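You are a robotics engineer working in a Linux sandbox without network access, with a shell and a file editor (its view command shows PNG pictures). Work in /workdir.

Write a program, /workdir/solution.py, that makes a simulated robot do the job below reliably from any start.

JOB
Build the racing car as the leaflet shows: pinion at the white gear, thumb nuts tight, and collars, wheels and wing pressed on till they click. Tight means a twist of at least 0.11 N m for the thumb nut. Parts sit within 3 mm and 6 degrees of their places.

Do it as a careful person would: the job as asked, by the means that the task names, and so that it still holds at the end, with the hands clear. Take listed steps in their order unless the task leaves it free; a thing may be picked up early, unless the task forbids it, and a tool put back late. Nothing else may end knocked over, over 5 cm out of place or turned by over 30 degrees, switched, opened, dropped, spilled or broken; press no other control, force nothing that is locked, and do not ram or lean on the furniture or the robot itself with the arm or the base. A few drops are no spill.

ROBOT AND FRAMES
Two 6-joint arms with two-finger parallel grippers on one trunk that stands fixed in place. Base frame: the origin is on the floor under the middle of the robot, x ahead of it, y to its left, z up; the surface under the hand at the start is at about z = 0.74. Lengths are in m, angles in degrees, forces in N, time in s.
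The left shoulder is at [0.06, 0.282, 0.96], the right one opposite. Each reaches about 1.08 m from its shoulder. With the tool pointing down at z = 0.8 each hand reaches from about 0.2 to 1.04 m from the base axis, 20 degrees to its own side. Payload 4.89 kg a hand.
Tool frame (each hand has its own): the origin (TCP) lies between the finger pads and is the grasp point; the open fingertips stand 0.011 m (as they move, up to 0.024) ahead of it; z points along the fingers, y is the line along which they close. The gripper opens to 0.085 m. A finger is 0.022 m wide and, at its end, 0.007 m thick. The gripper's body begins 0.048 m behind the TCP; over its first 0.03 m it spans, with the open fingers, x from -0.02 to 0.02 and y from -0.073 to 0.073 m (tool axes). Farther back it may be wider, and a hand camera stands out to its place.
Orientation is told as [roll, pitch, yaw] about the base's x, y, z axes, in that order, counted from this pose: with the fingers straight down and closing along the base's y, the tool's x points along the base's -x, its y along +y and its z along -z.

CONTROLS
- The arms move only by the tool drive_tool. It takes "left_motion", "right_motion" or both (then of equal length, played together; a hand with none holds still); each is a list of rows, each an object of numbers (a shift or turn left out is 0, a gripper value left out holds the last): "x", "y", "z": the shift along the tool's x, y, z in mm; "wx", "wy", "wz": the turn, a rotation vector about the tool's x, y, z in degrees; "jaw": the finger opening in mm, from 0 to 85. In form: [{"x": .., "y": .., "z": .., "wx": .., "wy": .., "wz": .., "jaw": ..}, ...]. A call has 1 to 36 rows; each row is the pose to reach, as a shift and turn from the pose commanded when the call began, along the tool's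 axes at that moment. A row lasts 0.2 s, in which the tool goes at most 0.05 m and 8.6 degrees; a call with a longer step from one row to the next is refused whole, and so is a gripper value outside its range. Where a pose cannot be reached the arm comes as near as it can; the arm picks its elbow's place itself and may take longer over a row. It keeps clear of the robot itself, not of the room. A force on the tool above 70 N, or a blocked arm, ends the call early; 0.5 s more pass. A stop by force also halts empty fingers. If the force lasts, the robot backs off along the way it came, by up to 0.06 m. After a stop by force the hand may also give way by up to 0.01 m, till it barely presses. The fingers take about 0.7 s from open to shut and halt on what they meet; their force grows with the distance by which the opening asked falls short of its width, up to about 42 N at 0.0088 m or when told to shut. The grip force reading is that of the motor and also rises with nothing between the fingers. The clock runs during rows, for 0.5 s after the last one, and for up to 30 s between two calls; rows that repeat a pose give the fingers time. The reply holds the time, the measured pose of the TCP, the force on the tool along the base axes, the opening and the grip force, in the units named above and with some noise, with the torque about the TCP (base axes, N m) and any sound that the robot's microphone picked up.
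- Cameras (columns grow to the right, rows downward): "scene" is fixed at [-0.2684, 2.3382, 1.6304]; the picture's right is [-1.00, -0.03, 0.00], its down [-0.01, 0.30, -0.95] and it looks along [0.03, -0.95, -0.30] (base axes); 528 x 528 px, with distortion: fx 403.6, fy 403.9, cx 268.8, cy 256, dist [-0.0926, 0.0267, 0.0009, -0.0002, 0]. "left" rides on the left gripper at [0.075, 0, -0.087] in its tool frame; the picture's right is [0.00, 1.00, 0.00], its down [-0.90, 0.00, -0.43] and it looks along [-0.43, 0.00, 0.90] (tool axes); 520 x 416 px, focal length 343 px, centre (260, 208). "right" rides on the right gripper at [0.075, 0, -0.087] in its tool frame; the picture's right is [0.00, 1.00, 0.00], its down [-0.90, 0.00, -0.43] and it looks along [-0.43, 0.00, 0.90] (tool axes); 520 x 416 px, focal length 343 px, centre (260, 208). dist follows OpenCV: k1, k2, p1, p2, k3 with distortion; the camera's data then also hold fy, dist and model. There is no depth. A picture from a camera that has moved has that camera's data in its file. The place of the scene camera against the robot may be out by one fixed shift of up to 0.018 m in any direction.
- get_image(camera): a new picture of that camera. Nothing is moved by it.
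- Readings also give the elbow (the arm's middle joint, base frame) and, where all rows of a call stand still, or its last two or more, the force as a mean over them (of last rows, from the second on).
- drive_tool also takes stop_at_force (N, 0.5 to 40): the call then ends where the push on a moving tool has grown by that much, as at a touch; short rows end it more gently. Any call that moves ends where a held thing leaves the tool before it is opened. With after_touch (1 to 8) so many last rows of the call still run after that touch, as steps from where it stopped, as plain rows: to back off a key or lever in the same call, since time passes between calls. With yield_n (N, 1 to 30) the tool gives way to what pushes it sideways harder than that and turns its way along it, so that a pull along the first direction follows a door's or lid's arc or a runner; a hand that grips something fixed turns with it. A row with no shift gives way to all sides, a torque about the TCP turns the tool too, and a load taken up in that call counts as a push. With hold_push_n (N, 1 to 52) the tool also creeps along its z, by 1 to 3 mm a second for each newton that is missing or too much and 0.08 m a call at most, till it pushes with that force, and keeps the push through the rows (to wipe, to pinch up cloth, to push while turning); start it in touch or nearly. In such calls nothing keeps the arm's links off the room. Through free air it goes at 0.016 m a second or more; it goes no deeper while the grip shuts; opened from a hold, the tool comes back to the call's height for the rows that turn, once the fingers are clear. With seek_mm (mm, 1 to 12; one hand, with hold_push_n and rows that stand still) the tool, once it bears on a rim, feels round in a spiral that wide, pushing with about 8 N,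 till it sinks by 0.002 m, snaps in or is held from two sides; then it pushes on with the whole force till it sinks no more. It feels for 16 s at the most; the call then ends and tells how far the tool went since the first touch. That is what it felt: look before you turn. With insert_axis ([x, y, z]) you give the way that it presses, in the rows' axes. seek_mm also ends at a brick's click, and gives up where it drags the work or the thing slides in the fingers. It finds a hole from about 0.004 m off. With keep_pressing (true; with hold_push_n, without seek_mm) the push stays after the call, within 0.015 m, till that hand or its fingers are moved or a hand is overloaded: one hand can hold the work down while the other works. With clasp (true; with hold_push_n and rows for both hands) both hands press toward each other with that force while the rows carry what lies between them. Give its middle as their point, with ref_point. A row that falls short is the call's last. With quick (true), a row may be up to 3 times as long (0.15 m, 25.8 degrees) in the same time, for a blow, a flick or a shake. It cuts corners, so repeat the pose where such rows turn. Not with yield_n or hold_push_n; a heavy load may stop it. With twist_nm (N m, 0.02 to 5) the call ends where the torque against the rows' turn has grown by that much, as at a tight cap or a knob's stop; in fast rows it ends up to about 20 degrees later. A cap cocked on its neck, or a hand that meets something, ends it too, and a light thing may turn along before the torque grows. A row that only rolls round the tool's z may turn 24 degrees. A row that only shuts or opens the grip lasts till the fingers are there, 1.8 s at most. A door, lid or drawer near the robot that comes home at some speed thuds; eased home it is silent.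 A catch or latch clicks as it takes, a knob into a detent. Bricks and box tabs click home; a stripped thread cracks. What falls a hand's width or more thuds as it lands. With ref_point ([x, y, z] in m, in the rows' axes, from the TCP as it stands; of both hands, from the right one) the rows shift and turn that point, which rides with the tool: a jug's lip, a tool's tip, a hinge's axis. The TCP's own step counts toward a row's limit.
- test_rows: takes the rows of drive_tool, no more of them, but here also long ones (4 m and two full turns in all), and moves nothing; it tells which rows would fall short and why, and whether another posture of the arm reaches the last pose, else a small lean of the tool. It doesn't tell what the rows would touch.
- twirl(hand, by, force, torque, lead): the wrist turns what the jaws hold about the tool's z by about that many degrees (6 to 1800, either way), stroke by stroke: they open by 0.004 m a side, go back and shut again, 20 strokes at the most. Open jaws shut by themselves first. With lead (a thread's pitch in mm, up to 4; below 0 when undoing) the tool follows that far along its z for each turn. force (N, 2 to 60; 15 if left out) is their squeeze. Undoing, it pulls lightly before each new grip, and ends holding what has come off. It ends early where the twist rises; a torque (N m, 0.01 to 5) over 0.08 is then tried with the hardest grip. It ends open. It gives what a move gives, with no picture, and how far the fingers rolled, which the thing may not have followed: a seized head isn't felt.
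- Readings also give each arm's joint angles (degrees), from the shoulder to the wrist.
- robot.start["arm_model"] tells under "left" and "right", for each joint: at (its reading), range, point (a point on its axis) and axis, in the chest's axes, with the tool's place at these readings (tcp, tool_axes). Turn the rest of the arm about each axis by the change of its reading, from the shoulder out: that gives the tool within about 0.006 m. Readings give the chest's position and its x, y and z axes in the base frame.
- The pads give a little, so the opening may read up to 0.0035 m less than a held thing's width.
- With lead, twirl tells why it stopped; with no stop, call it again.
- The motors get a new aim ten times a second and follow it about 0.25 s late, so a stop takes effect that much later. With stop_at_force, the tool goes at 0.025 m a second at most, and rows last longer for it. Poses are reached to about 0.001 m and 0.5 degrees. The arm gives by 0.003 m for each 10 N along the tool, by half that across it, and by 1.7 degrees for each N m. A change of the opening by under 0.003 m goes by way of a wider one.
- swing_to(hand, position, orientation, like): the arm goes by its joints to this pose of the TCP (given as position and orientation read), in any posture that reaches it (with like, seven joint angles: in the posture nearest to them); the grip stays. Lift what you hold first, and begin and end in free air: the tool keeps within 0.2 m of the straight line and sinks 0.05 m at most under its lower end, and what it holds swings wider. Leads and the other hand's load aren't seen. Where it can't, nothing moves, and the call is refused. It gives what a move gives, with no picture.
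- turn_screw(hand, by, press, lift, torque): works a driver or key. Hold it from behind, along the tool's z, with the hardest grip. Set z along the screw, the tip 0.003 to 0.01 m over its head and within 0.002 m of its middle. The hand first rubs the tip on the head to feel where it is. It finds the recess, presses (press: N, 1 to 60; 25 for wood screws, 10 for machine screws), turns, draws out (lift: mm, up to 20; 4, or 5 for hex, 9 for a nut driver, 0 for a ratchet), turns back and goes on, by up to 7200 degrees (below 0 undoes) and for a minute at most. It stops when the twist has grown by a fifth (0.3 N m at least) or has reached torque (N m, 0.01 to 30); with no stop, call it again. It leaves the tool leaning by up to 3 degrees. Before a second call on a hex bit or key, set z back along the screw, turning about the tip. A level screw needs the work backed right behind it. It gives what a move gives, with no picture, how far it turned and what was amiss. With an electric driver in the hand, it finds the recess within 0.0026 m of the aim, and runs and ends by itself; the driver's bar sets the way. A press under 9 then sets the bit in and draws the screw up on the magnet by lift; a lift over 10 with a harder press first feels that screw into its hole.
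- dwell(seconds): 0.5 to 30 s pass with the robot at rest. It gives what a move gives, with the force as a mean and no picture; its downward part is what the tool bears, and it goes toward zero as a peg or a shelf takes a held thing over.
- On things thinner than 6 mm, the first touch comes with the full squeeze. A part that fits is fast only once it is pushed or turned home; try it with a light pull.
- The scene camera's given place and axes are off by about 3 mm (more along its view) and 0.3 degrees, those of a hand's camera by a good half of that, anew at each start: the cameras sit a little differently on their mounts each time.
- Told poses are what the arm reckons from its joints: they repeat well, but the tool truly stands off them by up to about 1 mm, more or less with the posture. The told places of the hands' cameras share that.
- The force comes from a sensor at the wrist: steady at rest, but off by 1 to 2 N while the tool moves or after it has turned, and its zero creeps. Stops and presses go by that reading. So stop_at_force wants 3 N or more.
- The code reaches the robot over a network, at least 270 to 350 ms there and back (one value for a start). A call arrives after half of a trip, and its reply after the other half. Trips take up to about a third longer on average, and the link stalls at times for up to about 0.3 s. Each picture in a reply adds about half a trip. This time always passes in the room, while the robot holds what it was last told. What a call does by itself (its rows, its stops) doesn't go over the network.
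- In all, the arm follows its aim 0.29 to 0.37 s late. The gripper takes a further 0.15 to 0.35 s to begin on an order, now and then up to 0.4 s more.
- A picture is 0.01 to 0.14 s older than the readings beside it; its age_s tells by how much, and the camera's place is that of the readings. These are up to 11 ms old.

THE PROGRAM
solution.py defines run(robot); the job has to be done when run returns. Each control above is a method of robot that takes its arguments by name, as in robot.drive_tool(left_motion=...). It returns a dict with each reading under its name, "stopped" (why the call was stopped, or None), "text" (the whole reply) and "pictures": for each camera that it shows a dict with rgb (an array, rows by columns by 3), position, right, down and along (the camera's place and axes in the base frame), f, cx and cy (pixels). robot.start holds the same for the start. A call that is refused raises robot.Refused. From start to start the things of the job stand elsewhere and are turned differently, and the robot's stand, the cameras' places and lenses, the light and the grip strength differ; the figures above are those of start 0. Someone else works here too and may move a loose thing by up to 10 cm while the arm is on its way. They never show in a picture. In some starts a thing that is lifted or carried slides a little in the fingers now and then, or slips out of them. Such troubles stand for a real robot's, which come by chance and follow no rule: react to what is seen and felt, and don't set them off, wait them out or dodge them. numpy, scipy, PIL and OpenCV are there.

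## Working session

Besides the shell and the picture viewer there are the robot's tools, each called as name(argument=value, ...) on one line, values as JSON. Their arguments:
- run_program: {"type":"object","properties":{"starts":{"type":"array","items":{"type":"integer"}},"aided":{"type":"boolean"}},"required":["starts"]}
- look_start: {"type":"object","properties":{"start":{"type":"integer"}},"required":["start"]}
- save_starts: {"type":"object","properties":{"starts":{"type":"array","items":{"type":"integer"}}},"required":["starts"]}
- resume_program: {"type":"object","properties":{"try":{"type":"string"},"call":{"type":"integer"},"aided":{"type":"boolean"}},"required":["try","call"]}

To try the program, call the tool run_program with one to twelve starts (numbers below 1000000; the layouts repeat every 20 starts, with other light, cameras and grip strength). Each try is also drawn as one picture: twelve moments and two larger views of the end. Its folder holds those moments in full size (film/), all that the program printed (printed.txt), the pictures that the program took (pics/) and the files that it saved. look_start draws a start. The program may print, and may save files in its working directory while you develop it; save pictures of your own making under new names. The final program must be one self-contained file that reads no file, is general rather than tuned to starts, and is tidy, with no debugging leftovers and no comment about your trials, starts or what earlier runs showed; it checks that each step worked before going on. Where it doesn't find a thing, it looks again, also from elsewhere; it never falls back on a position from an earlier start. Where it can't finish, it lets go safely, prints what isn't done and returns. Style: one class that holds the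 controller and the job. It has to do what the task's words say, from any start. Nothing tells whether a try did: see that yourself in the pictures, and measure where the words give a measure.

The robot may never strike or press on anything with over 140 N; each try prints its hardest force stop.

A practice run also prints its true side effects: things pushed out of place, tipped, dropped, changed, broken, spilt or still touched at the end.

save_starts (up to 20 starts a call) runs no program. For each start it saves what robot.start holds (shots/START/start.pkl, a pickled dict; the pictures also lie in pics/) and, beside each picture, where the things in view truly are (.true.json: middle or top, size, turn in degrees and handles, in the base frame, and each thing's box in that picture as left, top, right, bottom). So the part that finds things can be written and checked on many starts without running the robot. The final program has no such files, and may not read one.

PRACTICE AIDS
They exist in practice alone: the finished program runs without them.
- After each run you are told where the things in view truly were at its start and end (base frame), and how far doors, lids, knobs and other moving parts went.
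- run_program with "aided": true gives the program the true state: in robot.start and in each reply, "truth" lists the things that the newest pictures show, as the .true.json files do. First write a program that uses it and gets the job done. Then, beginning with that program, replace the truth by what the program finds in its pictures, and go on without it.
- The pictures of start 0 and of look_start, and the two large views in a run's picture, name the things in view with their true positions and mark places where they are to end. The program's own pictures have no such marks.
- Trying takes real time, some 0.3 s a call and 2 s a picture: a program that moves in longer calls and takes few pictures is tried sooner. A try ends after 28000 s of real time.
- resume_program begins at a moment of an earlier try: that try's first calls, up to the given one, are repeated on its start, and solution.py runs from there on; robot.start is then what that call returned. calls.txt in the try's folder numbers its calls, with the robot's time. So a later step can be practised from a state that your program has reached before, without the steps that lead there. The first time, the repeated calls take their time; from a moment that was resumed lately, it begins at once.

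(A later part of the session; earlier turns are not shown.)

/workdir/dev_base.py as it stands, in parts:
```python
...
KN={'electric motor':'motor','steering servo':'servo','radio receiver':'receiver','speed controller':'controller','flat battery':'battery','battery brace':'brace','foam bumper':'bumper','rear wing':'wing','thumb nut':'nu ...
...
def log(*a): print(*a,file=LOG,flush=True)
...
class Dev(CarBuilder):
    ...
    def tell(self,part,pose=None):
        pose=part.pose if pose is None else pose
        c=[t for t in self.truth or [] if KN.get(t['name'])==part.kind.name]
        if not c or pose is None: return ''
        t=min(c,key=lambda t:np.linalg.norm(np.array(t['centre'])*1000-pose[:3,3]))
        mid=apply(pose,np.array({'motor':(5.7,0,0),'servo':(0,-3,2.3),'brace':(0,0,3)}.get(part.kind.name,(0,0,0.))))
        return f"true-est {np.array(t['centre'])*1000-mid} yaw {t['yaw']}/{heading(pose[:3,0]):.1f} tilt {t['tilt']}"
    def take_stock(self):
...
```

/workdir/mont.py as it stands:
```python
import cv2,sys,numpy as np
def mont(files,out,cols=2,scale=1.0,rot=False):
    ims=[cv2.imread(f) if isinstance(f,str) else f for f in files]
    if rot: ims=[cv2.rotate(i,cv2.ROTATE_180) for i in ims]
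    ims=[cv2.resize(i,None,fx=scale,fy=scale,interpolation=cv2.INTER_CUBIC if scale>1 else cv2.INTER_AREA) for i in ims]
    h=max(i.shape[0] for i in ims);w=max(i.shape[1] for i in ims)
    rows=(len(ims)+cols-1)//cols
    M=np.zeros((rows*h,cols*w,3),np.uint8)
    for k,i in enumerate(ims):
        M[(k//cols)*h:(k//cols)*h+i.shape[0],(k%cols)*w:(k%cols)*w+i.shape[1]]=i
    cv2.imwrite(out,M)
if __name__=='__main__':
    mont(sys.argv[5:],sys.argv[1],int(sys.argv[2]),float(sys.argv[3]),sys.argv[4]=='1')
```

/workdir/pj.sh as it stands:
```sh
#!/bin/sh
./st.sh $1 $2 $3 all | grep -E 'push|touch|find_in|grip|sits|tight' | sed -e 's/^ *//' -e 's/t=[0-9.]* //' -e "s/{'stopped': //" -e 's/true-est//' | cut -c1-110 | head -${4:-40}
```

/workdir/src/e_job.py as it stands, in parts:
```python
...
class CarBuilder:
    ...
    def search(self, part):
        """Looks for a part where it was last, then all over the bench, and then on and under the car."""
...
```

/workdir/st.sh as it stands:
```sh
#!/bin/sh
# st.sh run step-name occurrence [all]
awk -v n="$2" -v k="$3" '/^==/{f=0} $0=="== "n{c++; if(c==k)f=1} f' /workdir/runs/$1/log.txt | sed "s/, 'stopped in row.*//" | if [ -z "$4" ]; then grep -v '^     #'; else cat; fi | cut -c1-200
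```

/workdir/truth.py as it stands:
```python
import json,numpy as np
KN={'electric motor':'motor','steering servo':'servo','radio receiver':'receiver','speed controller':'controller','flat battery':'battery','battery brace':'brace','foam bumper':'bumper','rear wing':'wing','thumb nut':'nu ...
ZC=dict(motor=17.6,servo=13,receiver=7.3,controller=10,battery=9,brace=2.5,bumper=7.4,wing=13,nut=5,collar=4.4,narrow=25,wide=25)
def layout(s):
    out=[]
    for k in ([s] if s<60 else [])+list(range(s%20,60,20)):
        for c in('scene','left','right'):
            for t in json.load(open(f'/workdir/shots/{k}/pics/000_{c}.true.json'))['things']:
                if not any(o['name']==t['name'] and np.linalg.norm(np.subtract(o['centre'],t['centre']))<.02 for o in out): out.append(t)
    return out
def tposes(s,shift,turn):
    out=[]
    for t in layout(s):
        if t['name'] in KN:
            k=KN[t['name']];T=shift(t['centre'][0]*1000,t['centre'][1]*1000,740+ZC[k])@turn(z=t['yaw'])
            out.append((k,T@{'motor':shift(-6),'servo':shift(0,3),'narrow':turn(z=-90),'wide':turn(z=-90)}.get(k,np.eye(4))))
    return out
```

```bash
cd /workdir && cat > moved.py <<'EOF'
from dv import *
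for pat in sys.argv[1:]:
  for r in sorted(glob.glob(f'runs/{pat}')):
    t=open(r+'/log.txt').read();seen={};step='survey';stepof={}
    for l in t.split('\n'):
        if l.startswith('=='): step=l[3:]
        m=re.search(r'#(\d+) photo',l)
        if m: stepof[int(m[1])]=step
    out=[]
    for n in stepof:
        for x in pickle.load(open(f'{r}/v{n:03d}.pkl','rb'))['truth'] or []:
            c=np.array(x['centre'])*1000;l=seen.setdefault(x['name'],[])
            d=min([(np.linalg.norm(c-o[0]),o) for o in l],key=first,default=(999,None))
            if d[0]<2.5: d[1][1]=n;continue
            l.append([c,n])
            if stepof[n]!='survey' and KN.get(x['name'])!=stepof[n] and not(stepof[n].startswith('tumble') and 'flat' in x['name']): out.append(f"{KN.get(x['name'],x['name'])} {d[0]:.0f}mm #{d[1] and d[1][1]}-{n}({stepof[n]})")
    print(r[5:],'; '.join(out))
EOF
python moved.py '026_*' '025_*' '023_*'; ./st.sh 026_start199 receiver 1 all | grep -v 'find_in_hand\|find_askew' | sed 's/^ *//; s/true-est//; s/  */ /g; s/drive //; s/t=[0-9.]* //' | sed -n '/found/,$p' | cut -c1-150 | head -30
```

```text
026_start188 chock 337mm #17-20(motor); racing car chassis 999mm #None-27(motor); chock 225mm #17-27(motor); chock 100mm #20-27(motor); racing car leaflet 999mm #None-37(controller); shock leaflet 999mm #None-37(controller); bump stop 999mm #None-69(controller); chock 216mm #90-103(receiver); orange hex driver 999mm #None-144(servo); screw rack 999mm #None-144(servo)
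026_start190 chock 335mm #13-20(motor); chock 103mm #20-20(motor); chock 79mm #20-27(motor); shock body 999mm #None-92(receiver); peg block 999mm #None-162(tumble); bump stop 999mm #None-179(tumble)
026_start192 chock 330mm #17-20(motor); racing car chassis 999mm #None-27(motor); chock 186mm #58-58(controller); chock 87mm #77-77(receiver); chock 97mm #77-77(receiver); wide 3mm #77-90(receiver); racing car leaflet 999mm #None-102(receiver); orange hex driver 999mm #None-118(servo); screw rack 999mm #None-118(servo); narrow 57mm #220-231(tumble); chock 57mm #220-231(tumble)
026_start194 chock 203mm #4-20(motor); chock 141mm #4-27(motor); bump stop 999mm #None-55(controller); racing car leaflet 999mm #None-58(controller); orange hex driver 999mm #None-139(receiver); screw rack 999mm #None-139(receiver); narrow 122mm #251-262(tumble); chock 14mm #251-262(tumble)
026_start195 racing car chassis 999mm #None-27(motor); chock 89mm #2-27(motor); chock 146mm #2-66(controller); orange hex driver 999mm #None-129(servo); screw rack 999mm #None-129(servo); wing 20mm #129-142(servo)
026_start196 chock 376mm #13-20(motor); chock 64mm #20-20(motor); chock 84mm #20-31(motor); screw rack 999mm #None-139(servo); narrow 9mm #139-152(servo); chock 9mm #139-152(servo)
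026_start198 chock 189mm #17-20(motor); chock 100mm #20-20(motor); racing car chassis 999mm #None-37(motor); racing car leaflet 999mm #None-37(motor); orange hex driver 999mm #None-86(receiver); screw rack 999mm #None-94(receiver); bump stop 999mm #None-165(tumble)
026_start199 racing car chassis 999mm #None-37(controller); chock 120mm #37-37(controller); chock 408mm #37-37(controller); chock 82mm #77-77(receiver); chock 119mm #77-98(receiver); racing car leaflet 999mm #None-183(receiver); shock body 999mm #None-277(tumble)
025_start188 chock 337mm #17-20(motor); racing car chassis 999mm #None-27(motor); chock 225mm #17-27(motor); chock 216mm #37-48(tumble battery); racing car leaflet 999mm #None-72(battery); nut 151mm #76-89(battery); wide 107mm #91-104(battery); racing car leaflet 5mm #106-115(battery); spring cup 999mm #None-127(battery); preload spacer 999mm #None-127(battery); bump stop 999mm #None-127(battery); chock 100mm #57-134(battery); rod end 999mm #None-137(battery); peg block 999mm #None-137(battery); orange hex driver 999mm #None-162(battery)
025_start189 chock 104mm #20-20(motor); chock 68mm #20-20(motor); narrow 55mm #36-47(tumble battery); chock 55mm #36-55(battery); racing car leaflet 4mm #100-108(battery); rod end 999mm #None-116(battery); spring cup 999mm #None-116(battery); racing car leaflet 3mm #143-152(battery)
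025_start190 chock 335mm #13-20(motor); chock 103mm #20-20(motor); chock 79mm #20-27(motor); peg block 999mm #None-37(tumble battery); coil spring 999mm #None-37(tumble battery); spring cup 999mm #None-37(tumble battery); bump stop 999mm #None-54(tumble battery); racing car leaflet 999mm #None-57(tumble battery)
025_start191 chock 357mm #11-20(motor); chock 63mm #20-20(motor); racing car leaflet 999mm #None-27(motor); chock 87mm #20-50(tumble battery); spring cup 999mm #None-75(tumble brace); brace 219mm #75-86(tumble brace); bump stop 999mm #None-90(tumble brace); threaded collar 999mm #None-90(tumble brace)
025_start192 chock 999mm #None-20(motor); racing car chassis 999mm #None-27(motor); chock 330mm #20-37(tumble battery); chock 97mm #20-37(tumble battery); chock 186mm #37-37(tumble battery); shock body 999mm #None-70(battery)
025_start193 racing car chassis 999mm #None-27(motor); chock 320mm #4-27(motor); shock body 999mm #None-37(tumble battery); chock 216mm #34-48(tumble battery); bump stop 999mm #None-54(tumble battery); chock 117mm #48-59(battery); racing car leaflet 999mm #None-73(battery); servo 4mm #75-86(tumble brace); brace 309mm #75-86(tumble brace); orange hex driver 999mm #None-139(tumble bumper); bumper 179mm #139-150(tumble bumper); chock 8mm #276-285(collar); narrow 3mm #300-313(collar); chock 3mm #285-326(collar)
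023_start174 chock 379mm #2-20(motor); chock 277mm #11-27(motor); spring cup 999mm #None-55(controller); racing car leaflet 999mm #None-74(receiver); chock 141mm #71-74(receiver); orange hex driver 999mm #None-74(receiver); screw rack 999mm #None-74(receiver); bevel gear 999mm #None-90(servo); bump stop 999mm #None-124(brace); threaded collar 999mm #None-124(brace); collar 3mm #297-307(narrow); collar 3mm #297-307(narrow)
023_start176 chock 376mm #13-20(motor); chock 64mm #20-20(motor); chock 84mm #63-65(receiver); orange hex driver 999mm #None-91(servo); bump stop 999mm #None-124(brace); threaded collar 999mm #None-124(brace); rod end 999mm #None-172(nut); peg block 999mm #None-172(nut); bumper 3mm #271-283(narrow)
023_start177 racing car chassis 999mm #None-34(motor); chock 86mm #4-34(motor); chock 75mm #4-37(motor); racing car leaflet 999mm #None-48(motor); chock 115mm #34-64(controller); orange hex driver 999mm #None-89(servo); bump stop 999mm #None-171(nut); spring cup 999mm #None-171(nut)
023_start180 chock 249mm #11-37(controller); racing car chassis 999mm #None-37(controller); chock 381mm #37-37(controller); chock 64mm #37-37(controller); racing car leaflet 999mm #None-44(controller); orange hex driver 999mm #None-70(servo); screw rack 999mm #None-70(servo); rod end 999mm #None-103(brace); peg block 999mm #None-103(brace); coil spring 999mm #None-149(nut); chock 181mm #200-224(collar); collar 3mm #241-252(narrow)
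023_start181 chock 91mm #20-20(motor); racing car leaflet 999mm #None-27(motor); screw rack 999mm #None-69(servo); chock 74mm #69-83(servo); shock body 999mm #None-86(battery); rod end 999mm #None-153(nut); peg block 999mm #None-153(nut); spring cup 999mm #None-153(nut); coil spring 999mm #None-153(nut); narrow 3mm #286-294(wide)
023_start182 racing car chassis 999mm #None-27(motor); racing car leaflet 999mm #None-27(motor); bump stop 999mm #None-37(controller); spring cup 999mm #None-37(controller); chock 172mm #20-44(controller); peg block 999mm #None-103(brace); bumper 3mm #240-249(narrow); collar 3mm #240-249(narrow)
023_start183 racing car leaflet 999mm #None-27(motor); shock body 999mm #None-37(controller); orange hex driver 999mm #None-54(receiver); bump stop 999mm #None-88(battery); spring cup 999mm #None-88(battery); peg block 999mm #None-145(nut)
023_start184 chock 450mm #17-20(motor); racing car leaflet 999mm #None-20(motor); chock 250mm #17-27(motor); chock 138mm #20-36(controller); chock 78mm #34-52(receiver); coil spring 999mm #None-149(nut)
023_start185 chock 64mm #2-20(motor); racing car chassis 999mm #None-27(motor); racing car leaflet 999mm #None-27(motor); rod end 999mm #None-37(controller); peg block 999mm #None-37(controller); spring cup 999mm #None-37(controller); coil spring 999mm #None-37(controller); preload spacer 999mm #None-37(controller); chock 100mm #17-37(controller); orange hex driver 999mm #None-54(receiver); chock 68mm #67-67(receiver); threaded collar 999mm #None-100(battery)
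023_start187 chock 483mm #2-20(motor); chock 70mm #20-20(motor); racing car chassis 999mm #None-27(motor); racing car leaflet 999mm #None-27(motor); chock 76mm #51-54(receiver); spring cup 999mm #None-125(brace); bump stop 999mm #None-125(brace); peg block 999mm #None-141(nut); rod end 999mm #None-170(nut); narrow 3mm #335-344(wing)
found [-21.3 -22.9 12.4 134.1 2.6 -4.4] [-0.5 -0.8 -4.8] yaw -90.0/-89.5 tilt 0
#99 l 11 p=[-15.1 -25.7 105.8] F=[-1. 1.6 2.4] w=85.2 
#100 photo left
refine True [ 0.3 1. 1. 0. -0.3 0.2] 0.48 [ 0.9 -0.5 -4.8] yaw -90.0/-89.8 tilt 0
grip left cost 26.5 w 26.0 slant 4 relay True cam [0. 0.7 0.7] [-4.2 0. 28.3]
!! relay
#101 l 2 p=[-15.3 -25.7 105.9] F=[-0.7 1.1 2.5] w=40.4 
#102 l 3 p=[-16.8 -27.3 85.5] F=[-0.9 0.9 3.1] w=40.4 
#103 l 10 [8] p=[-18.6 -27.7 40.4] F=[ 0.1 -0.1 0.1] w=40.4 
#104 l 2 p=[-18.6 -27.7 40.4] F=[0.1 0.2 0. ] w=0.0 
#105 l 2 p=[-18.5 -27.8 40.4] F=[ 0.1 -0.1 -0.1] w=40.0 
#106 l 7 [10] p=[-17.3 -27.8 65.5] F=[ 0.6 -0.2 -0.3] w=40.0 
#107 l 3 p=[-14. -27.3 105.1] F=[ 0.2 -0.2 0. ] w=40.0 
!! pick-failed
#108 l 3 p=[-25.8 -23.3 101.5] F=[ 0.2 -0.6 0.5] w=85.2 
#109 photo left
refine True [-0.2 -1.4 -1.4 -0.1 0.6 -0.6] 0.42 [-1.2 -0.8 -4.8] yaw -90.0/-89.0 tilt 0
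grip left cost 28.7 w 26.0 slant 3 relay True cam [0. 0.7 0.7] [ 0. -0. 24.1]
!! relay
#110 l 2 p=[-25.6 -23.4 101.5] F=[ 0.2 -0.4 0.4] w=40.0 
#111 l 3 p=[-24.9 -21.5 81. ] F=[ 0.3 -0.5 0.6] w=40.0 
#112 l 10 [8] p=[-22.7 -22.1 36.6] F=[0. 0.3 0.6] w=40.0 
#113 l 2 p=[-27.4 -22.4 45.1] F=[-6.7 15.2 19.5] w=0.8 
#114 l 2 p=[-27.2 -22.4 44.9] F=[ 0.3 0.4 -0.1] w=40.0 
#115 l 7 [10] p=[-24.8 -21.8 61.8] F=[-0.4 0.1 0.2] w=40.0 
#116 l 4 p=[-30.1 -22.6 109.8] F=[-0.2 -0.2 -0.2] w=40.0 
!! pick-failed
#117 l 4 p=[-22.4 -44.8 100.3] F=[ 0.5 -0.3 0.9] w=85.2 
#118 photo left
refine True [ 0.8 0.2 0.1 -0.2 1.8 -1.7] 0.56 [-1. -0.9 -4.8] yaw -90.0/-86.5 tilt 0
```

```bash
cd /workdir; ls; cat mk.sh; wc -l src/*.py; cat dev_base.py
```

```text
__pycache__
a.txt
b.txt
ba.py
base.py
bias.py
col.py
dev1.py
dev2.py
dev_base.py
dev_c3.py
dev_clumsy.py
dev_clumsy2.py
dev_flip.py
dev_torque.py
drops.py
dv.py
e1.py
e2.py
e3.py
e4.py
ed.py
fin.py
fit_ch.py
fit_f.py
fit_p.py
inh.py
jam.py
mk.sh
mont.py
mounts.npy
moved.py
o.png
old
pics
pj.sh
runs
shots
solution.py
src
src_012
src_014
src_018
src_021
src_023
st.sh
start0
stops.py
t1.py
t10.py
t11.py
t12.py
t13.py
t14.py
t15.py
t16.py
t17.py
t18.py
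t19.py
t2.py
t20.py
t21.py
t22.py
t23.py
t24.py
t25.py
t26.py
t27.py
t28.py
t3.py
t4.py
t4a.txt
t4b.txt
t5.py
t6.py
t7.py
t8.pkl
t8.py
t9.py
truth.py
u.py
v
whites.pkl
#!/bin/sh
cd /workdir; cat src/[a-y]_*.py "$@" > solution.py; python -m py_compile solution.py
  202 src/a_geo.py
  133 src/b_models.py
  447 src/c_vision.py
  373 src/d_plan.py
  476 src/e_job.py
 1631 total


import pickle, time, traceback
np.set_printoptions(suppress=True, precision=1, linewidth=250, legacy='1.25')
KN={'electric motor':'motor','steering servo':'servo','radio receiver':'receiver','speed controller':'controller','flat battery':'battery','battery brace':'brace','foam bumper':'bumper','rear wing':'wing','thumb nut':'nut','post collar':'collar','narrow foam wheel':'narrow','wide foam wheel':'wide'}
def six(T): return np.r_[T[:3,3],rotation_vector(T)].round(1)
LOG=open('log.txt','w')
def log(*a): print(*a,file=LOG,flush=True)
def spy(name,show):
    f=globals()[name]
    def g(*a,**k):
        r=f(*a,**k);s=show(r,*a,**k)
        if s: log('  ',name,s)
        return r
    globals()[name]=g
spy('find_askew',lambda r,v,k,p,o:str([(round(float(s),2),six(P).round().tolist()) for s,P in sorted(r,key=first,reverse=True)[:2]]))
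spy('find_in_hand',lambda r,v,sh,T,ih:f'{(r-ih)[:3,3]} {rotation_vector(r@inverse(ih))} {agreement(v,sh,T@r)[0]:.2f}')
class Dev(CarBuilder):
    n=0;truth=None;events=()
    def call(self, control, **a):
        super().call(control, **a); self.n+=1
        h=a.get('hand') or ('left' if 'left_motion' in a else 'right'); l=self.state
        std=('position','orientation','contact_force','moment','gripper_width','grip_force','joint angles','elbow')
        ex={k:(v[:150] if isinstance(v,str) else v) for k,v in l.items() if k not in('pictures','truth','text','time_s','chest position','chest axes','arm_model') and not any(k==x+'_'+b for x in HANDS for b in std) and 'joints allow' not in k and 'mean force' not in k and v is not None}
        if 'as much as was asked' in ex.get('stopped',''): ex['stopped']='touch '+ex['stopped'][11:17]
        if 'left the tool' in ex.get('stopped',''): self.note('DROP')
        o={k:v for k,v in a.items() if 'motion' not in k and k!='hand'}
        log(f"     #{self.n} t={l['time_s']} {control[:5]} {h[0]} {len(a.get(h+'_motion',[]))} {list(o.values()) or ''} p={self.loc(self.tool(h))} F={np.array(l[h+'_contact_force'])} w={self.jaw(h):.1f} {ex or ''}")
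    def loc(self,T): return T[:3,3] if self.car is None else apply(inverse(self.car),T[:3,3])
    def note(self,s): self.events+=(s,);log('  !!',s)
    def photo(self, hand):
        r=self.robot.get_image(camera=hand); self.n+=1; self.truth=r.get('truth')
        pc=r['pictures'][hand]
        pickle.dump(dict(pic=pc,hand=hand,tool=self.tool(hand),jaw=self.jaw(hand),cameras=self.cameras,car=self.car,truth=self.truth,in_hand=self.grip and self.grip.in_hand,
                         chocks=[c[1] for c in self.chocks],parts=[(p.kind.name,p.pose,p.known,p.step and [s is p.step for s in STEPS].index(True)) for p in self.parts]),open(f'v{self.n:03d}.pkl','wb'))
        log(f'     #{self.n} photo {hand}')
        return pc
    def tell(self,part,pose=None):
        pose=part.pose if pose is None else pose
        c=[t for t in self.truth or [] if KN.get(t['name'])==part.kind.name]
        if not c or pose is None: return ''
        t=min(c,key=lambda t:np.linalg.norm(np.array(t['centre'])*1000-pose[:3,3]))
        mid=apply(pose,np.array({'motor':(5.7,0,0),'servo':(0,-3,2.3),'brace':(0,0,3)}.get(part.kind.name,(0,0,0.))))
        return f"true-est {np.array(t['centre'])*1000-mid} yaw {t['yaw']}/{heading(pose[:3,0]):.1f} tilt {t['tilt']}"
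    def take_stock(self):
        r=super().take_stock();log('car',self.car[:3,3],heading(self.car[:3,0]),[(p.kind.name,p.known and self.loc(p.pose)[:2].round().tolist()) for p in self.parts]);return r
    def complete(self,step):
        log('==',step.kind.name);self.events=();r=super().complete(step)
        if self.events or not r: print(step.kind.name,'ok' if r else 'FAILED',' '.join(k+(str(n) if n>1 else '') for k,n in ((k,len(list(g))) for k,g in itertools.groupby(self.events))))
        return r
    def search(self,part,*a):
        r=super().search(part,*a);self.note('search' if r else 'search-failed');log('   found',r and six(inverse(self.car)@part.pose),self.tell(part));return r
    def refine(self,part,view):
        old=part.pose;r=super().refine(part,view)
        log('   refine',r,six(inverse(old)@part.pose),f'{verdict([view],part.kind.shape,part.pose,self.things(part)):.2f}',self.tell(part))
        if not r: self.note('gone')
        return r
    def pick(self,part,g):
        log('   grip',g.hand,f'cost {g.cost:.1f} w {g.width} slant {slant(g.tool):.0f} relay {g.relay} cam {inverse(g.in_hand)[:3,0]}',g.in_hand[:3,3])
        if g.relay: self.note('relay')
        r=super().pick(part,g)
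        if not r: self.note('pick-failed')
        return r
    def push_home(self,step,seated,*a):
        p=SimpleNamespace(kind=step.kind);g=self.grip
        log('   push at',(seated@g.in_hand-self.car@step.seat)[:3,3]@self.car[:3,:3],self.tell(p,self.tool(g.hand)@g.in_hand))
        r=super().push_home(step,seated,*a);log('   pushed',r,'off',(self.tool(g.hand)-seated)[:3,3]@self.car[:3,:3])
        if not r: self.note('jam')
        return r
    def set_down(self,part):
        if self.holding() and not self.grip.relay: self.note('regrip')
        super().set_down(part)
    def twirl(self,h,by,tq):
        r=super().twirl(h,by,tq)
        if (r or tq>.2) and self.truth:
            tr=self.robot.get_image(camera=h)['truth'];self.n+=1;T=self.tool(h)
            log('   nutyaw',tq,r,self.state.get('fingers rolled'),[t['yaw'] for t in tr if t['name']=='thumb nut' and np.linalg.norm(np.array(t['centre'])*1000-T[:3,3])<40])
        return r
    def tighten(self,seated):
        log('   gripforce',self.state[self.grip.hand+'_grip_force'])
        r=super().tighten(seated);log('   tight',r,(self.tool(self.grip.hand)-seated)[:3,3])
        if not r: self.note('not-tight')
        return r
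    def sits(self,step,part,views):
        r=super().sits(step,part,views)
        shape, others = part.kind.shape, self.things(part)
        car = fit(views, CHASSIS, self.car, (1.5, 1.5, 0.7, 0.1, 0.1, 0.3), self.things()[3:])
        pose = fit(views, shape, car @ step.seat, (2, 2, 1, 3, 3, 3), others, reach=5)
        log('   sits',r,six(inverse(car@step.seat)@pose),f'{verdict(views,shape,pose,others):.2f}',self.tell(part))
        if not r: self.note('not-seated')
        return r
def run(robot):
    try: Dev(robot).build()
    except Exception: print(traceback.format_exc()[-900:])
    log('cpu',time.process_time())
```

```bash
cd /workdir; sed -n 1,520p src/e_job.py
```

```text
# ---------------------------------------------------------------- the job

STATIONS = [(720, 300, 1080, -15), (640, 280, 1060, 0), (440, 330, 1060, 0), (480, 90, 1060, 0)]
PUSHES = 14
ATTEMPTS = 16


class CarBuilder:
    """Drives the two arms through the leaflet's steps."""

    def __init__(self, robot):
        self.robot = robot
        self.state = robot.start
        self.cameras = {}
        self.overview = []
        self.car = None
        self.fixtures = []
        self.chocks = []
        self.parts = []
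        self.grip = None
        self.failed_grips = []
        self.clicked = False

    # ---- readings and moves

    def tool(self, hand):
        pose = shift(*np.multiply(self.state[hand + "_position"], 1000))
        pose[:3, :3] = Rotation.from_euler("xyz", self.state[hand + "_orientation"], degrees=True).as_matrix()
        return pose @ DOWN

    def jaw(self, hand):
        return self.state[hand + "_gripper_width"] * 1000

    def holding(self):
        return bool(self.grip) and abs(self.jaw(self.grip.hand) - self.grip.width) < 4

    def things(self, without=None):
        """All that is known to stand on the bench, as (shape, pose) pairs; the chassis comes first."""
        return self.fixtures + [(part.kind.shape, part.pose) for part in self.parts
                                if part.known and part is not without]

    def call(self, control, **arguments):
        try:
            self.state = getattr(self.robot, control)(**arguments)
        except self.robot.Refused as refusal:
            self.state = {**self.state, "stopped": str(refusal), "heard": None}
        heard = str(self.state.get("heard"))
        if "snap" in heard or "pop" in heard:
            self.clicked = heard.rfind("snap") > heard.rfind("pop")

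    def drive(self, hand, poses, jaw=None, **options):
        """Moves the tool through the poses; tells whether it got there without a stop."""
        for start in range(0, len(poses), 36):
            moves = inverse(self.tool(hand)) @ np.array(poses[start:start + 36])
            rows = [dict(zip(("x", "y", "z", "wx", "wy", "wz"), map(float, (*move[:3, 3], *rotation_vector(move)))),
                         **({} if jaw is None else {"jaw": float(jaw)})) for move in moves]
            self.call("drive_tool", **{hand + "_motion": rows}, **options)
            if self.state["stopped"]:
                return False
        return True

    def line(self, hand, goal, step=5, jaw=None, force=10):
        """A straight move that ends at a touch."""
        return self.drive(hand, between(self.tool(hand), goal, step, 5) + [goal], jaw, stop_at_force=force)

    def set_jaw(self, hand, jaw):
        self.drive(hand, [self.tool(hand)] * 2, jaw)

    def travel(self, hand, goal):
        """Goes to the goal over everything on the bench; an empty hand opens on its way."""
        if self.holding() and self.grip.hand == hand:
            loads, step, jaw = loads_of(self.grip), 24, None
        else:
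            loads, step, jaw = [(gripper_shape(OPEN), np.eye(4))], 42, OPEN
        return self.drive(hand, plan_route(hand, self.tool(hand), goal, loads, self.things(), step), jaw)

    def park(self, hand):
        goal = shift(380, 470 * SIDES[hand], 1040) @ DOWN
        if gap(self.tool(hand), goal)[0] > 20:
            self.travel(hand, goal)

    def standoff(self, hand, tool):
        """The pose behind a grip from which the open hand sees the part."""
        for back in (65, 85, 110, 140):
            pose = within_reach(hand, tool @ shift(z=-back))
            if finger_room(pose, (OPEN, OPEN), self.things()) > 3:
                break
        return pose

    def withdraw(self, hand, jaw):
        """Opens the fingers so far and draws them back."""
        self.grip = None
        self.set_jaw(hand, jaw)
        tool = self.tool(hand)
        for force in (10, 20):
            if self.line(hand, tool @ shift(z=-25), force=force):
                break
        self.drive(hand, between(self.tool(hand), self.standoff(hand, tool), 15, 5))

    # ---- looking

    def photo(self, hand):
        return self.robot.get_image(camera=hand)["pictures"][hand]

    def look(self, hand):
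        mount, white = self.cameras[hand]
        return make_view(self.photo(hand), self.tool(hand), mount, self.jaw(hand), white)

    def look_from(self, hand, tool):
        self.park(HANDS[hand == "left"])
        self.travel(hand, tool)
        return self.look(hand)

    def look_around(self, part, place, reach, views=()):
        """The views given, and two more, each from a new side, of a place where the part may be."""
        views = list(views)
        for _ in range(2):
            stance = plan_look(place, reach, self.things(part), [view.pose[:3, 3] for view in views])
            if stance:
                views.append(self.look_from(*stance))
        return views

    def survey(self, offset=0):
        """Pictures the whole bench with both hands; the first time, it also calibrates their cameras."""
        self.overview = []
        for hand in HANDS:
            shots = [] if hand in self.cameras else [(self.robot.start["pictures"][hand], self.tool(hand))]
            for x, y, z, pitch in STATIONS:
                self.travel(hand, shift(x, (y + offset) * SIDES[hand], z) @ turn(y=pitch) @ DOWN)
                shots.append((self.photo(hand), self.tool(hand)))
            if hand not in self.cameras:
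                pictures = [picture for picture, _ in shots]
                self.cameras[hand] = find_mount(pictures[1:]), bench_white(pictures)
            mount, white = self.cameras[hand]
            self.overview += [make_view(picture, tool, mount, OPEN, white) for picture, tool in shots]
            self.park(hand)

    def take_stock(self):
        """Finds the chassis, and as many of the parts as the first pictures show."""
        for offset in (0, -70, 70):
            self.survey(offset)
            score, car = find_car(self.overview)
            if score > 0.2:
                break
        else:
            return False
        self.car, self.fixtures = car, [(shape, car) for shape in (CHASSIS, STAND, LEAFLETS)]
        self.parts = [SimpleNamespace(kind=step.kind, pose=None, known=False, views=[], step=None) for step in STEPS]
        for _, rivals in itertools.groupby(KINDS.values(), lambda kind: kind.keys):
            found = [(score, pose, kind) for kind in rivals
                     for score, pose in find_parts(self.overview, kind, kind.rests[:1], self.things(), self.near_car)]
            for _, pose, kind in sorted(found, key=first, reverse=True):
                missing = [part for part in self.parts if part.kind is kind and not part.known]
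                if missing and not any(overlap(kind.shape, pose, *thing) for thing in self.things()):
                    self.locate(missing[0], pose, self.overview)
        self.chocks = [(CHOCK, part.pose) for part in self.parts if part.known and part.kind.is_wheel]
        return True

    def near_car(self, place):
        return abs(apply(inverse(self.car), place)[0]) < 450

    def search(self, part):
        """Looks for a part where it was last, then all over the bench, and then on and under the car."""
        last, views = (self.car if part.pose is None else part.pose)[:3, 3], []

        def wanted(place):
            return self.near_car(place) or np.linalg.norm(place - last) < 160

        sides = [apply(self.car, np.array([60 * side, -40, -20])) for side in (-1, 1)]
        for place in (last, None, *sides, None):
            if place is None:
                for hand in HANDS:
                    self.park(hand)
                self.survey(-70 if len(views) < 5 else 70)
                views += self.overview
                found = find_parts(views, part.kind, part.kind.rests, self.things(), wanted)
            else:
                place, close = np.r_[place[:2], PLATE_Z + 10], []
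                for _ in range(2):
                    close = self.look_around(part, place, 250, close)
                found = find_parts(close, part.kind, part.kind.rests, self.things(), wanted)
                if all(score < 1.5 * part.kind.least for score, _ in found):
                    found += [(0.85 * score, pose) for score, pose in find_askew(close, part.kind, place, self.things())]
                views += close
            if found:
                found = [(score, righted(part.kind, pose)) for score, pose in found]
                self.locate(part, max(found, key=lambda pair: pair[0] * (1.15 if pair[1][2, 2] > 0.7 else 1))[1], views)
                return True
        return False

    def refine(self, part, view):
        """Takes a loose part's pose from a close view, helped by earlier ones; tells whether it is still there."""
        shape, place, others = part.kind.shape, part.pose[:3, 3], self.things(part)
        found = poses_near([view], view, shape, [(shift(*-place[:2]) @ part.pose, 360)], place, others)
        score, pose = max(found, key=first)
        views = [view]
        if gap(pose, part.pose)[0] < 9:
            views += part.views
            best = views if visible_edges(view, shape, pose, others)[2] < 0.75 else [view]
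            poses = [fit(best, shape, start, (2, 2, 0, 0, 0, 4), others) for start in (pose, part.pose)]
            close = [view] + [other for other in part.views if gap(other.pose, pose)[0] < 280]
            if verdict(close, shape, poses[1], others) > 0.85 * verdict(close, shape, poses[0], others):
                poses.sort(key=lambda pose: -verdict(views, shape, pose, others))
            pose = poses[0]
        part.known = score > part.kind.least
        if part.known:
            self.locate(part, pose, views)
        return part.known

    def locate(self, part, pose, views):
        """Notes where a loose part lies, and the views that show it there."""
        if part.kind.mark:
            pose = facing_right(views, part.kind, pose, part.pose if part.known else pose, self.things(part))
        pose = righted(part.kind, pose, part.pose[:3, 2] if part.known else EZ)
        part.pose, part.known, part.views = pose, True, views

    def sits(self, step, part, views):
        """Whether the views show the part at its seat."""
        shape, others = part.kind.shape, self.things(part)
        car = fit(views, CHASSIS, self.car, (1.5, 1.5, 0.7, 0.1, 0.1, 0.3), self.things()[3:])
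        pose = fit(views, shape, car @ step.seat, (2, 2, 1, 3, 3, 3), others, reach=5)
        off, angle = gap(pose, car @ step.seat)
        return verdict(views, shape, pose, others) > 0.7 * part.kind.least and off < 3 and angle < 5

    # ---- handling

    def spare_poses(self, part, rest):
        """Poses on free spots of the bench in which to put a part down."""
        place = part.pose[:3, 3]
        spots = [place]
        for spot in free_spots(self.overview, (place + self.car[:3, 3]) / 2, part.kind.shape.radius,
                               self.things() + self.chocks):
            if self.near_car(spot) and all(np.linalg.norm(spot - other) > 90 for other in spots):
                spots.append(spot)
            if len(spots) > 2:
                break
        return [shift(*spot[:2]) @ turn(z=yaw) @ rest for spot in spots[1:] for yaw in range(0, 360, 45)]

    def plan(self, step, part, present):
        """A grip that takes the part to the step's seat, or else to a spot where it lies better."""
        kind, grip = part.kind, None
        others = self.things(part) + [chock for chock in self.chocks if gap(chock[1], part.pose)[0] > 15]
        if step:
            grip = plan_grip(kind, part.pose, [self.car @ step.seat], others, present, self.failed_grips, step.steepest)
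        ups = (part.pose @ kind.symmetries)[:, 2, :3]
        for rest in kind.stages[:np.max(ups @ kind.stages[:, 2, :3].T, 0).argmax() + 1]:
            if not grip:
                goals = self.spare_poses(part, rest)
                grip = goals and plan_grip(kind, part.pose, goals, others, present, self.failed_grips, relay=True)
        return grip

    def aim(self, step, part):
        """Brings a hand over the part and looks till the grip suits what is seen; gives that grip, or None."""
        present, eyes = None, []
        for _ in range(4):
            grip = self.plan(step, part, present)
            if grip and present and present[0] == grip.hand and gap(present[1], grip.tool)[1] < 25:
                return grip
            if grip:
                present = grip.hand, self.standoff(grip.hand, grip.tool)
            else:
                present = None if eyes else plan_look(part.pose[:3, 3], 200, self.things(part), eyes)
            if not present:
                break
            view = self.look_from(*present)
            eyes.append(view.pose[:3, 3])
            if not self.refine(part, view):
                break
        return None

    def make_room(self, part):
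        """Moves the nearest loose part away from one that can't be got at."""
        near = [(gap(other.pose, part.pose)[0], other) for other in self.parts
                if other.known and not other.step and other is not part]
        length, neighbour = min(near, key=first, default=(np.inf, None))
        if length > 110:
            part.known = False
            return
        grip = self.aim(None, neighbour)
        if grip and self.pick(neighbour, grip):
            self.set_down(neighbour)

    def pick(self, part, grip):
        """Takes the part and draws it out from under whatever overhangs it."""
        hand = grip.hand
        self.set_jaw(hand, grip.opening)
        self.drive(hand, glide(hand, [self.tool(hand), self.standoff(hand, grip.tool), grip.tool @ shift(z=-45)], 15))
        if self.line(hand, grip.tool, force=8) or gap(self.tool(hand), grip.tool)[0] < 2:
            error = inverse(self.tool(hand)) @ grip.tool
            grip.in_hand = shift(error[0, 3], 0, error[2, 3]) @ turn(y=rotation_vector(error)[1]) @ grip.in_hand
            self.grip = grip
            self.set_jaw(hand, 0)
        if self.holding():
            part.known, part.views = False, []
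            if self.drive(hand, grip.way_out, stop_at_force=14) and self.holding():
                return True
            self.let_go(part)
        else:
            self.withdraw(hand, grip.opening)
        self.failed_grips.append(grip.tool)
        return False

    def let_go(self, part):
        """Notes where the part is left, or where it was when it slipped, and draws the hand back."""
        grip = self.grip
        part.pose, part.known = self.tool(grip.hand) @ grip.in_hand, self.holding()
        self.withdraw(grip.hand, grip.width + 5)

    def set_down(self, part):
        """Puts the held part on a free spot."""
        grip, hand, others = self.grip, self.grip.hand, self.things() + self.chocks

        def trouble(pose):
            tool = pose @ inverse(grip.in_hand)
            return effort(hand, tool) - finger_room(tool, (grip.width, grip.width + 5), others)

        if self.holding():
            goals = [grip.goal] if grip.relay else self.spare_poses(part, part.kind.stages[0])
            goal = min(goals or [part.pose], key=trouble)
            tool = goal @ inverse(grip.in_hand)
            if self.travel(hand, shift(z=25) @ tool) and self.line(hand, shift(z=5) @ tool, force=8):
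                self.line(hand, shift(z=-9) @ tool, 1, force=4)
        self.let_go(part)
        if part.known:
            part.pose = goal @ turn(x=180 * grip.upside_down)
            part.known = any(np.allclose(goal[2], rest[2], atol=0.01) for rest, _ in part.kind.rests)

    def push_home(self, step, seated):
        """Feeds the held part along its way, towards this tool pose; tells whether it went on.

        Where the part is stopped on a lead-in, it goes on from where that has steered it.
        """
        hand, way = self.grip.hand, self.car[:3, :3] @ step.way
        home = step.entry - 2.7 if step.fastening == "screw" else np.clip(0.3 * step.entry, 2.2, 3.2)

        def at(short):
            return shift(*(-short * way)) @ seated

        def shortfall():
            return (seated - self.tool(hand))[:3, 3] @ way

        self.clicked = False
        depths = [step.entry + 2.5]
        while depths[-1] > (0.3 if step.fastening == "click" else -2):
            depths.append(depths[-1] - (2 if 5 < depths[-1] < step.entry - 7 else 0.8))
        if not self.line(hand, at(depths[0]), force=8):
            return False
        for force in [max(3, 0.6 * step.force)] + 7 * [step.force]:
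            before = shortfall()
            self.drive(hand, [at(short) for short in depths if short < before], stop_at_force=force)
            if self.clicked or not (self.holding() and home < shortfall() < before - 0.1):
                break
            steered = (self.tool(hand) - seated)[:3, 3] + 0.4 * np.clip(self.state[hand + "_contact_force"], -1.2, 1.2)
            seated = shift(*(steered - (steered @ way) * way)) @ seated
        if step.fastening == "click":
            for beyond in np.arange(0.8, 1.6 + 0.3 * step.force, 0.8):
                if self.holding() and shortfall() < home and not self.clicked:
                    self.line(hand, at(-beyond), 0.8, force=12)
        return self.clicked or (self.holding() and shortfall() < home)

    def twirl(self, hand, by, torque):
        """Turns a nut along its thread; tells whether the twist rose to this torque."""
        self.call("twirl", hand=hand, by=by, torque=torque, lead=PITCH if by > 0 else -PITCH)
        return "torque asked" in str(self.state["stopped"])

    def tighten(self, seated):
        """Runs the thumb nut down its stud; tells whether it came tight on the brace, and else takes it off.

        A nut that has slid right down has not taken the thread.
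        The wrist reads more twist than the nut bears, so a snug nut is turned on to a firmer twist.
        """
        hand, rolled = self.grip.hand, 0
        stud, top = (self.tool(hand) @ self.grip.in_hand)[:2, 3], self.tool(hand)[2, 3]
        if top < seated[2, 3] + 3:
            return False
        for by in (240, 900, 900, 900, 900, 900):
            snug = self.twirl(hand, by, SNUG_NM)
            rolled += self.state.get("fingers rolled", 0)
            height = max(top - PITCH * rolled / 360, seated[2, 3] + 1)
            if snug and height > seated[2, 3] + 3:
                break
            centred = shift(*(np.r_[stud, height] - self.tool(hand)[:3, 3])) @ self.tool(hand)
            if gap(self.tool(hand), centred)[0] > 0.9:
                self.line(hand, shift(z=5) @ centred)
                self.line(hand, centred, force=6)
            if snug:
                self.twirl(hand, 200, FIRM_NM)
                if self.twirl(hand, 90, SNUG_NM):
                    return True
        for _ in range(4):
            if not self.holding():
                self.twirl(hand, -900, 2 * FIRM_NM)
        return False

    def mount(self, step, part, fussy):
        """Carries the held part to the car, fits it there and lets go; tells whether it went on.

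        If fussy, it isn't tried with a part that has slid far in the fingers.
        A two-faced part that goes on but doesn't come fast is upside down.
        """
        grip, hand, taken = self.grip, self.grip.hand, self.grip.in_hand
        way = self.car[:3, :3] @ step.way
        back = shift(*(-(step.entry + 8) * way))
        if not (self.travel(hand, shift(z=10) @ back @ self.car @ step.seat @ inverse(taken)) and self.holding()):
            return False
        views, misses, loose = [], [], 0
        for _ in range(PUSHES):
            tool = self.tool(hand)
            views.append(self.look(hand))
            grip.in_hand = find_in_hand(views[-1], grip.shape, tool, grip.in_hand)
            if fussy and max(gap(grip.in_hand, taken)) > 4.5:
                break
            hiding = [(grip.shape, tool @ grip.in_hand)] + self.things()[3:]
            seat = fit(views[-3:], CHASSIS, self.car, (1.5, 1.5, 0.5, 0.1, 0.1, 0.3), hiding, reach=4) @ step.seat
            across = np.array([tool[:3, 1], np.cross(way, tool[:3, 1])])
            nudge = next_try([across @ (miss - seat[:3, 3]) for miss in misses]) @ across
            seated = shift(*nudge) @ seat @ inverse(grip.in_hand)
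            if not (misses or self.line(hand, back @ seated, force=8)):
                break
            on = self.push_home(step, seated)
            if on and (self.tighten(seated) if step.fastening == "screw" else self.clicked or not step.fastening):
                self.withdraw(hand, max(self.jaw(hand), grip.width + 5))
                part.pose, part.known = self.car @ step.seat, True
                return True
            misses.append(((seated if on else self.tool(hand)) @ grip.in_hand)[:3, 3])
            loose += on
            grip.upside_down = step.kind.two_faced and loose > 1
            if not (self.holding() and self.line(hand, back @ seated, force=20)) or grip.upside_down or loose > 3:
                break
        return False

    def inspect(self, step, part, views):
        """Whether the part sits right, by these views or else by some more from close by."""
        part.known = (self.sits(step, part, views)
                      or self.sits(step, part, self.look_around(part, part.pose[:3, 3], 200)))
        part.step = step if part.known else None
        return part.known

    def complete(self, step):
        """Does one step of the leaflet, starting it again after whatever goes wrong."""
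        seat = self.car @ step.seat
        for attempt in range(ATTEMPTS):
            part = min((part for part in self.parts if part.kind is step.kind and not part.step),
                       key=lambda part: gap(part.pose, seat)[0] if part.known else 0)
            if not (part.known or self.search(part)):
                return False
            if not step.fastening and gap(part.pose, seat)[0] < 2 and self.sits(step, part, part.views):
                part.step = step
                return True
            grip = self.aim(step, part)
            if part.known and not grip:
                self.make_room(part)
            if not (grip and self.pick(part, grip)):
                continue
            if not grip.relay and self.mount(step, part, attempt < ATTEMPTS / 2):
                if self.inspect(step, part, [self.look(grip.hand)]):
                    return True
            elif self.grip:
                self.set_down(part)
        return False

    def build(self):
        if not self.take_stock():
            print("Not done: the chassis was not found.")
            return
        for step in STEPS:
            if not self.complete(step):
                break
        for hand in HANDS:
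            self.park(hand)
        missing = [part.kind.name for part in self.parts if not part.step]
        print("Not fitted: " + ", ".join(missing) if missing else "The car is built.")


def run(robot):
    CarBuilder(robot).build()
```

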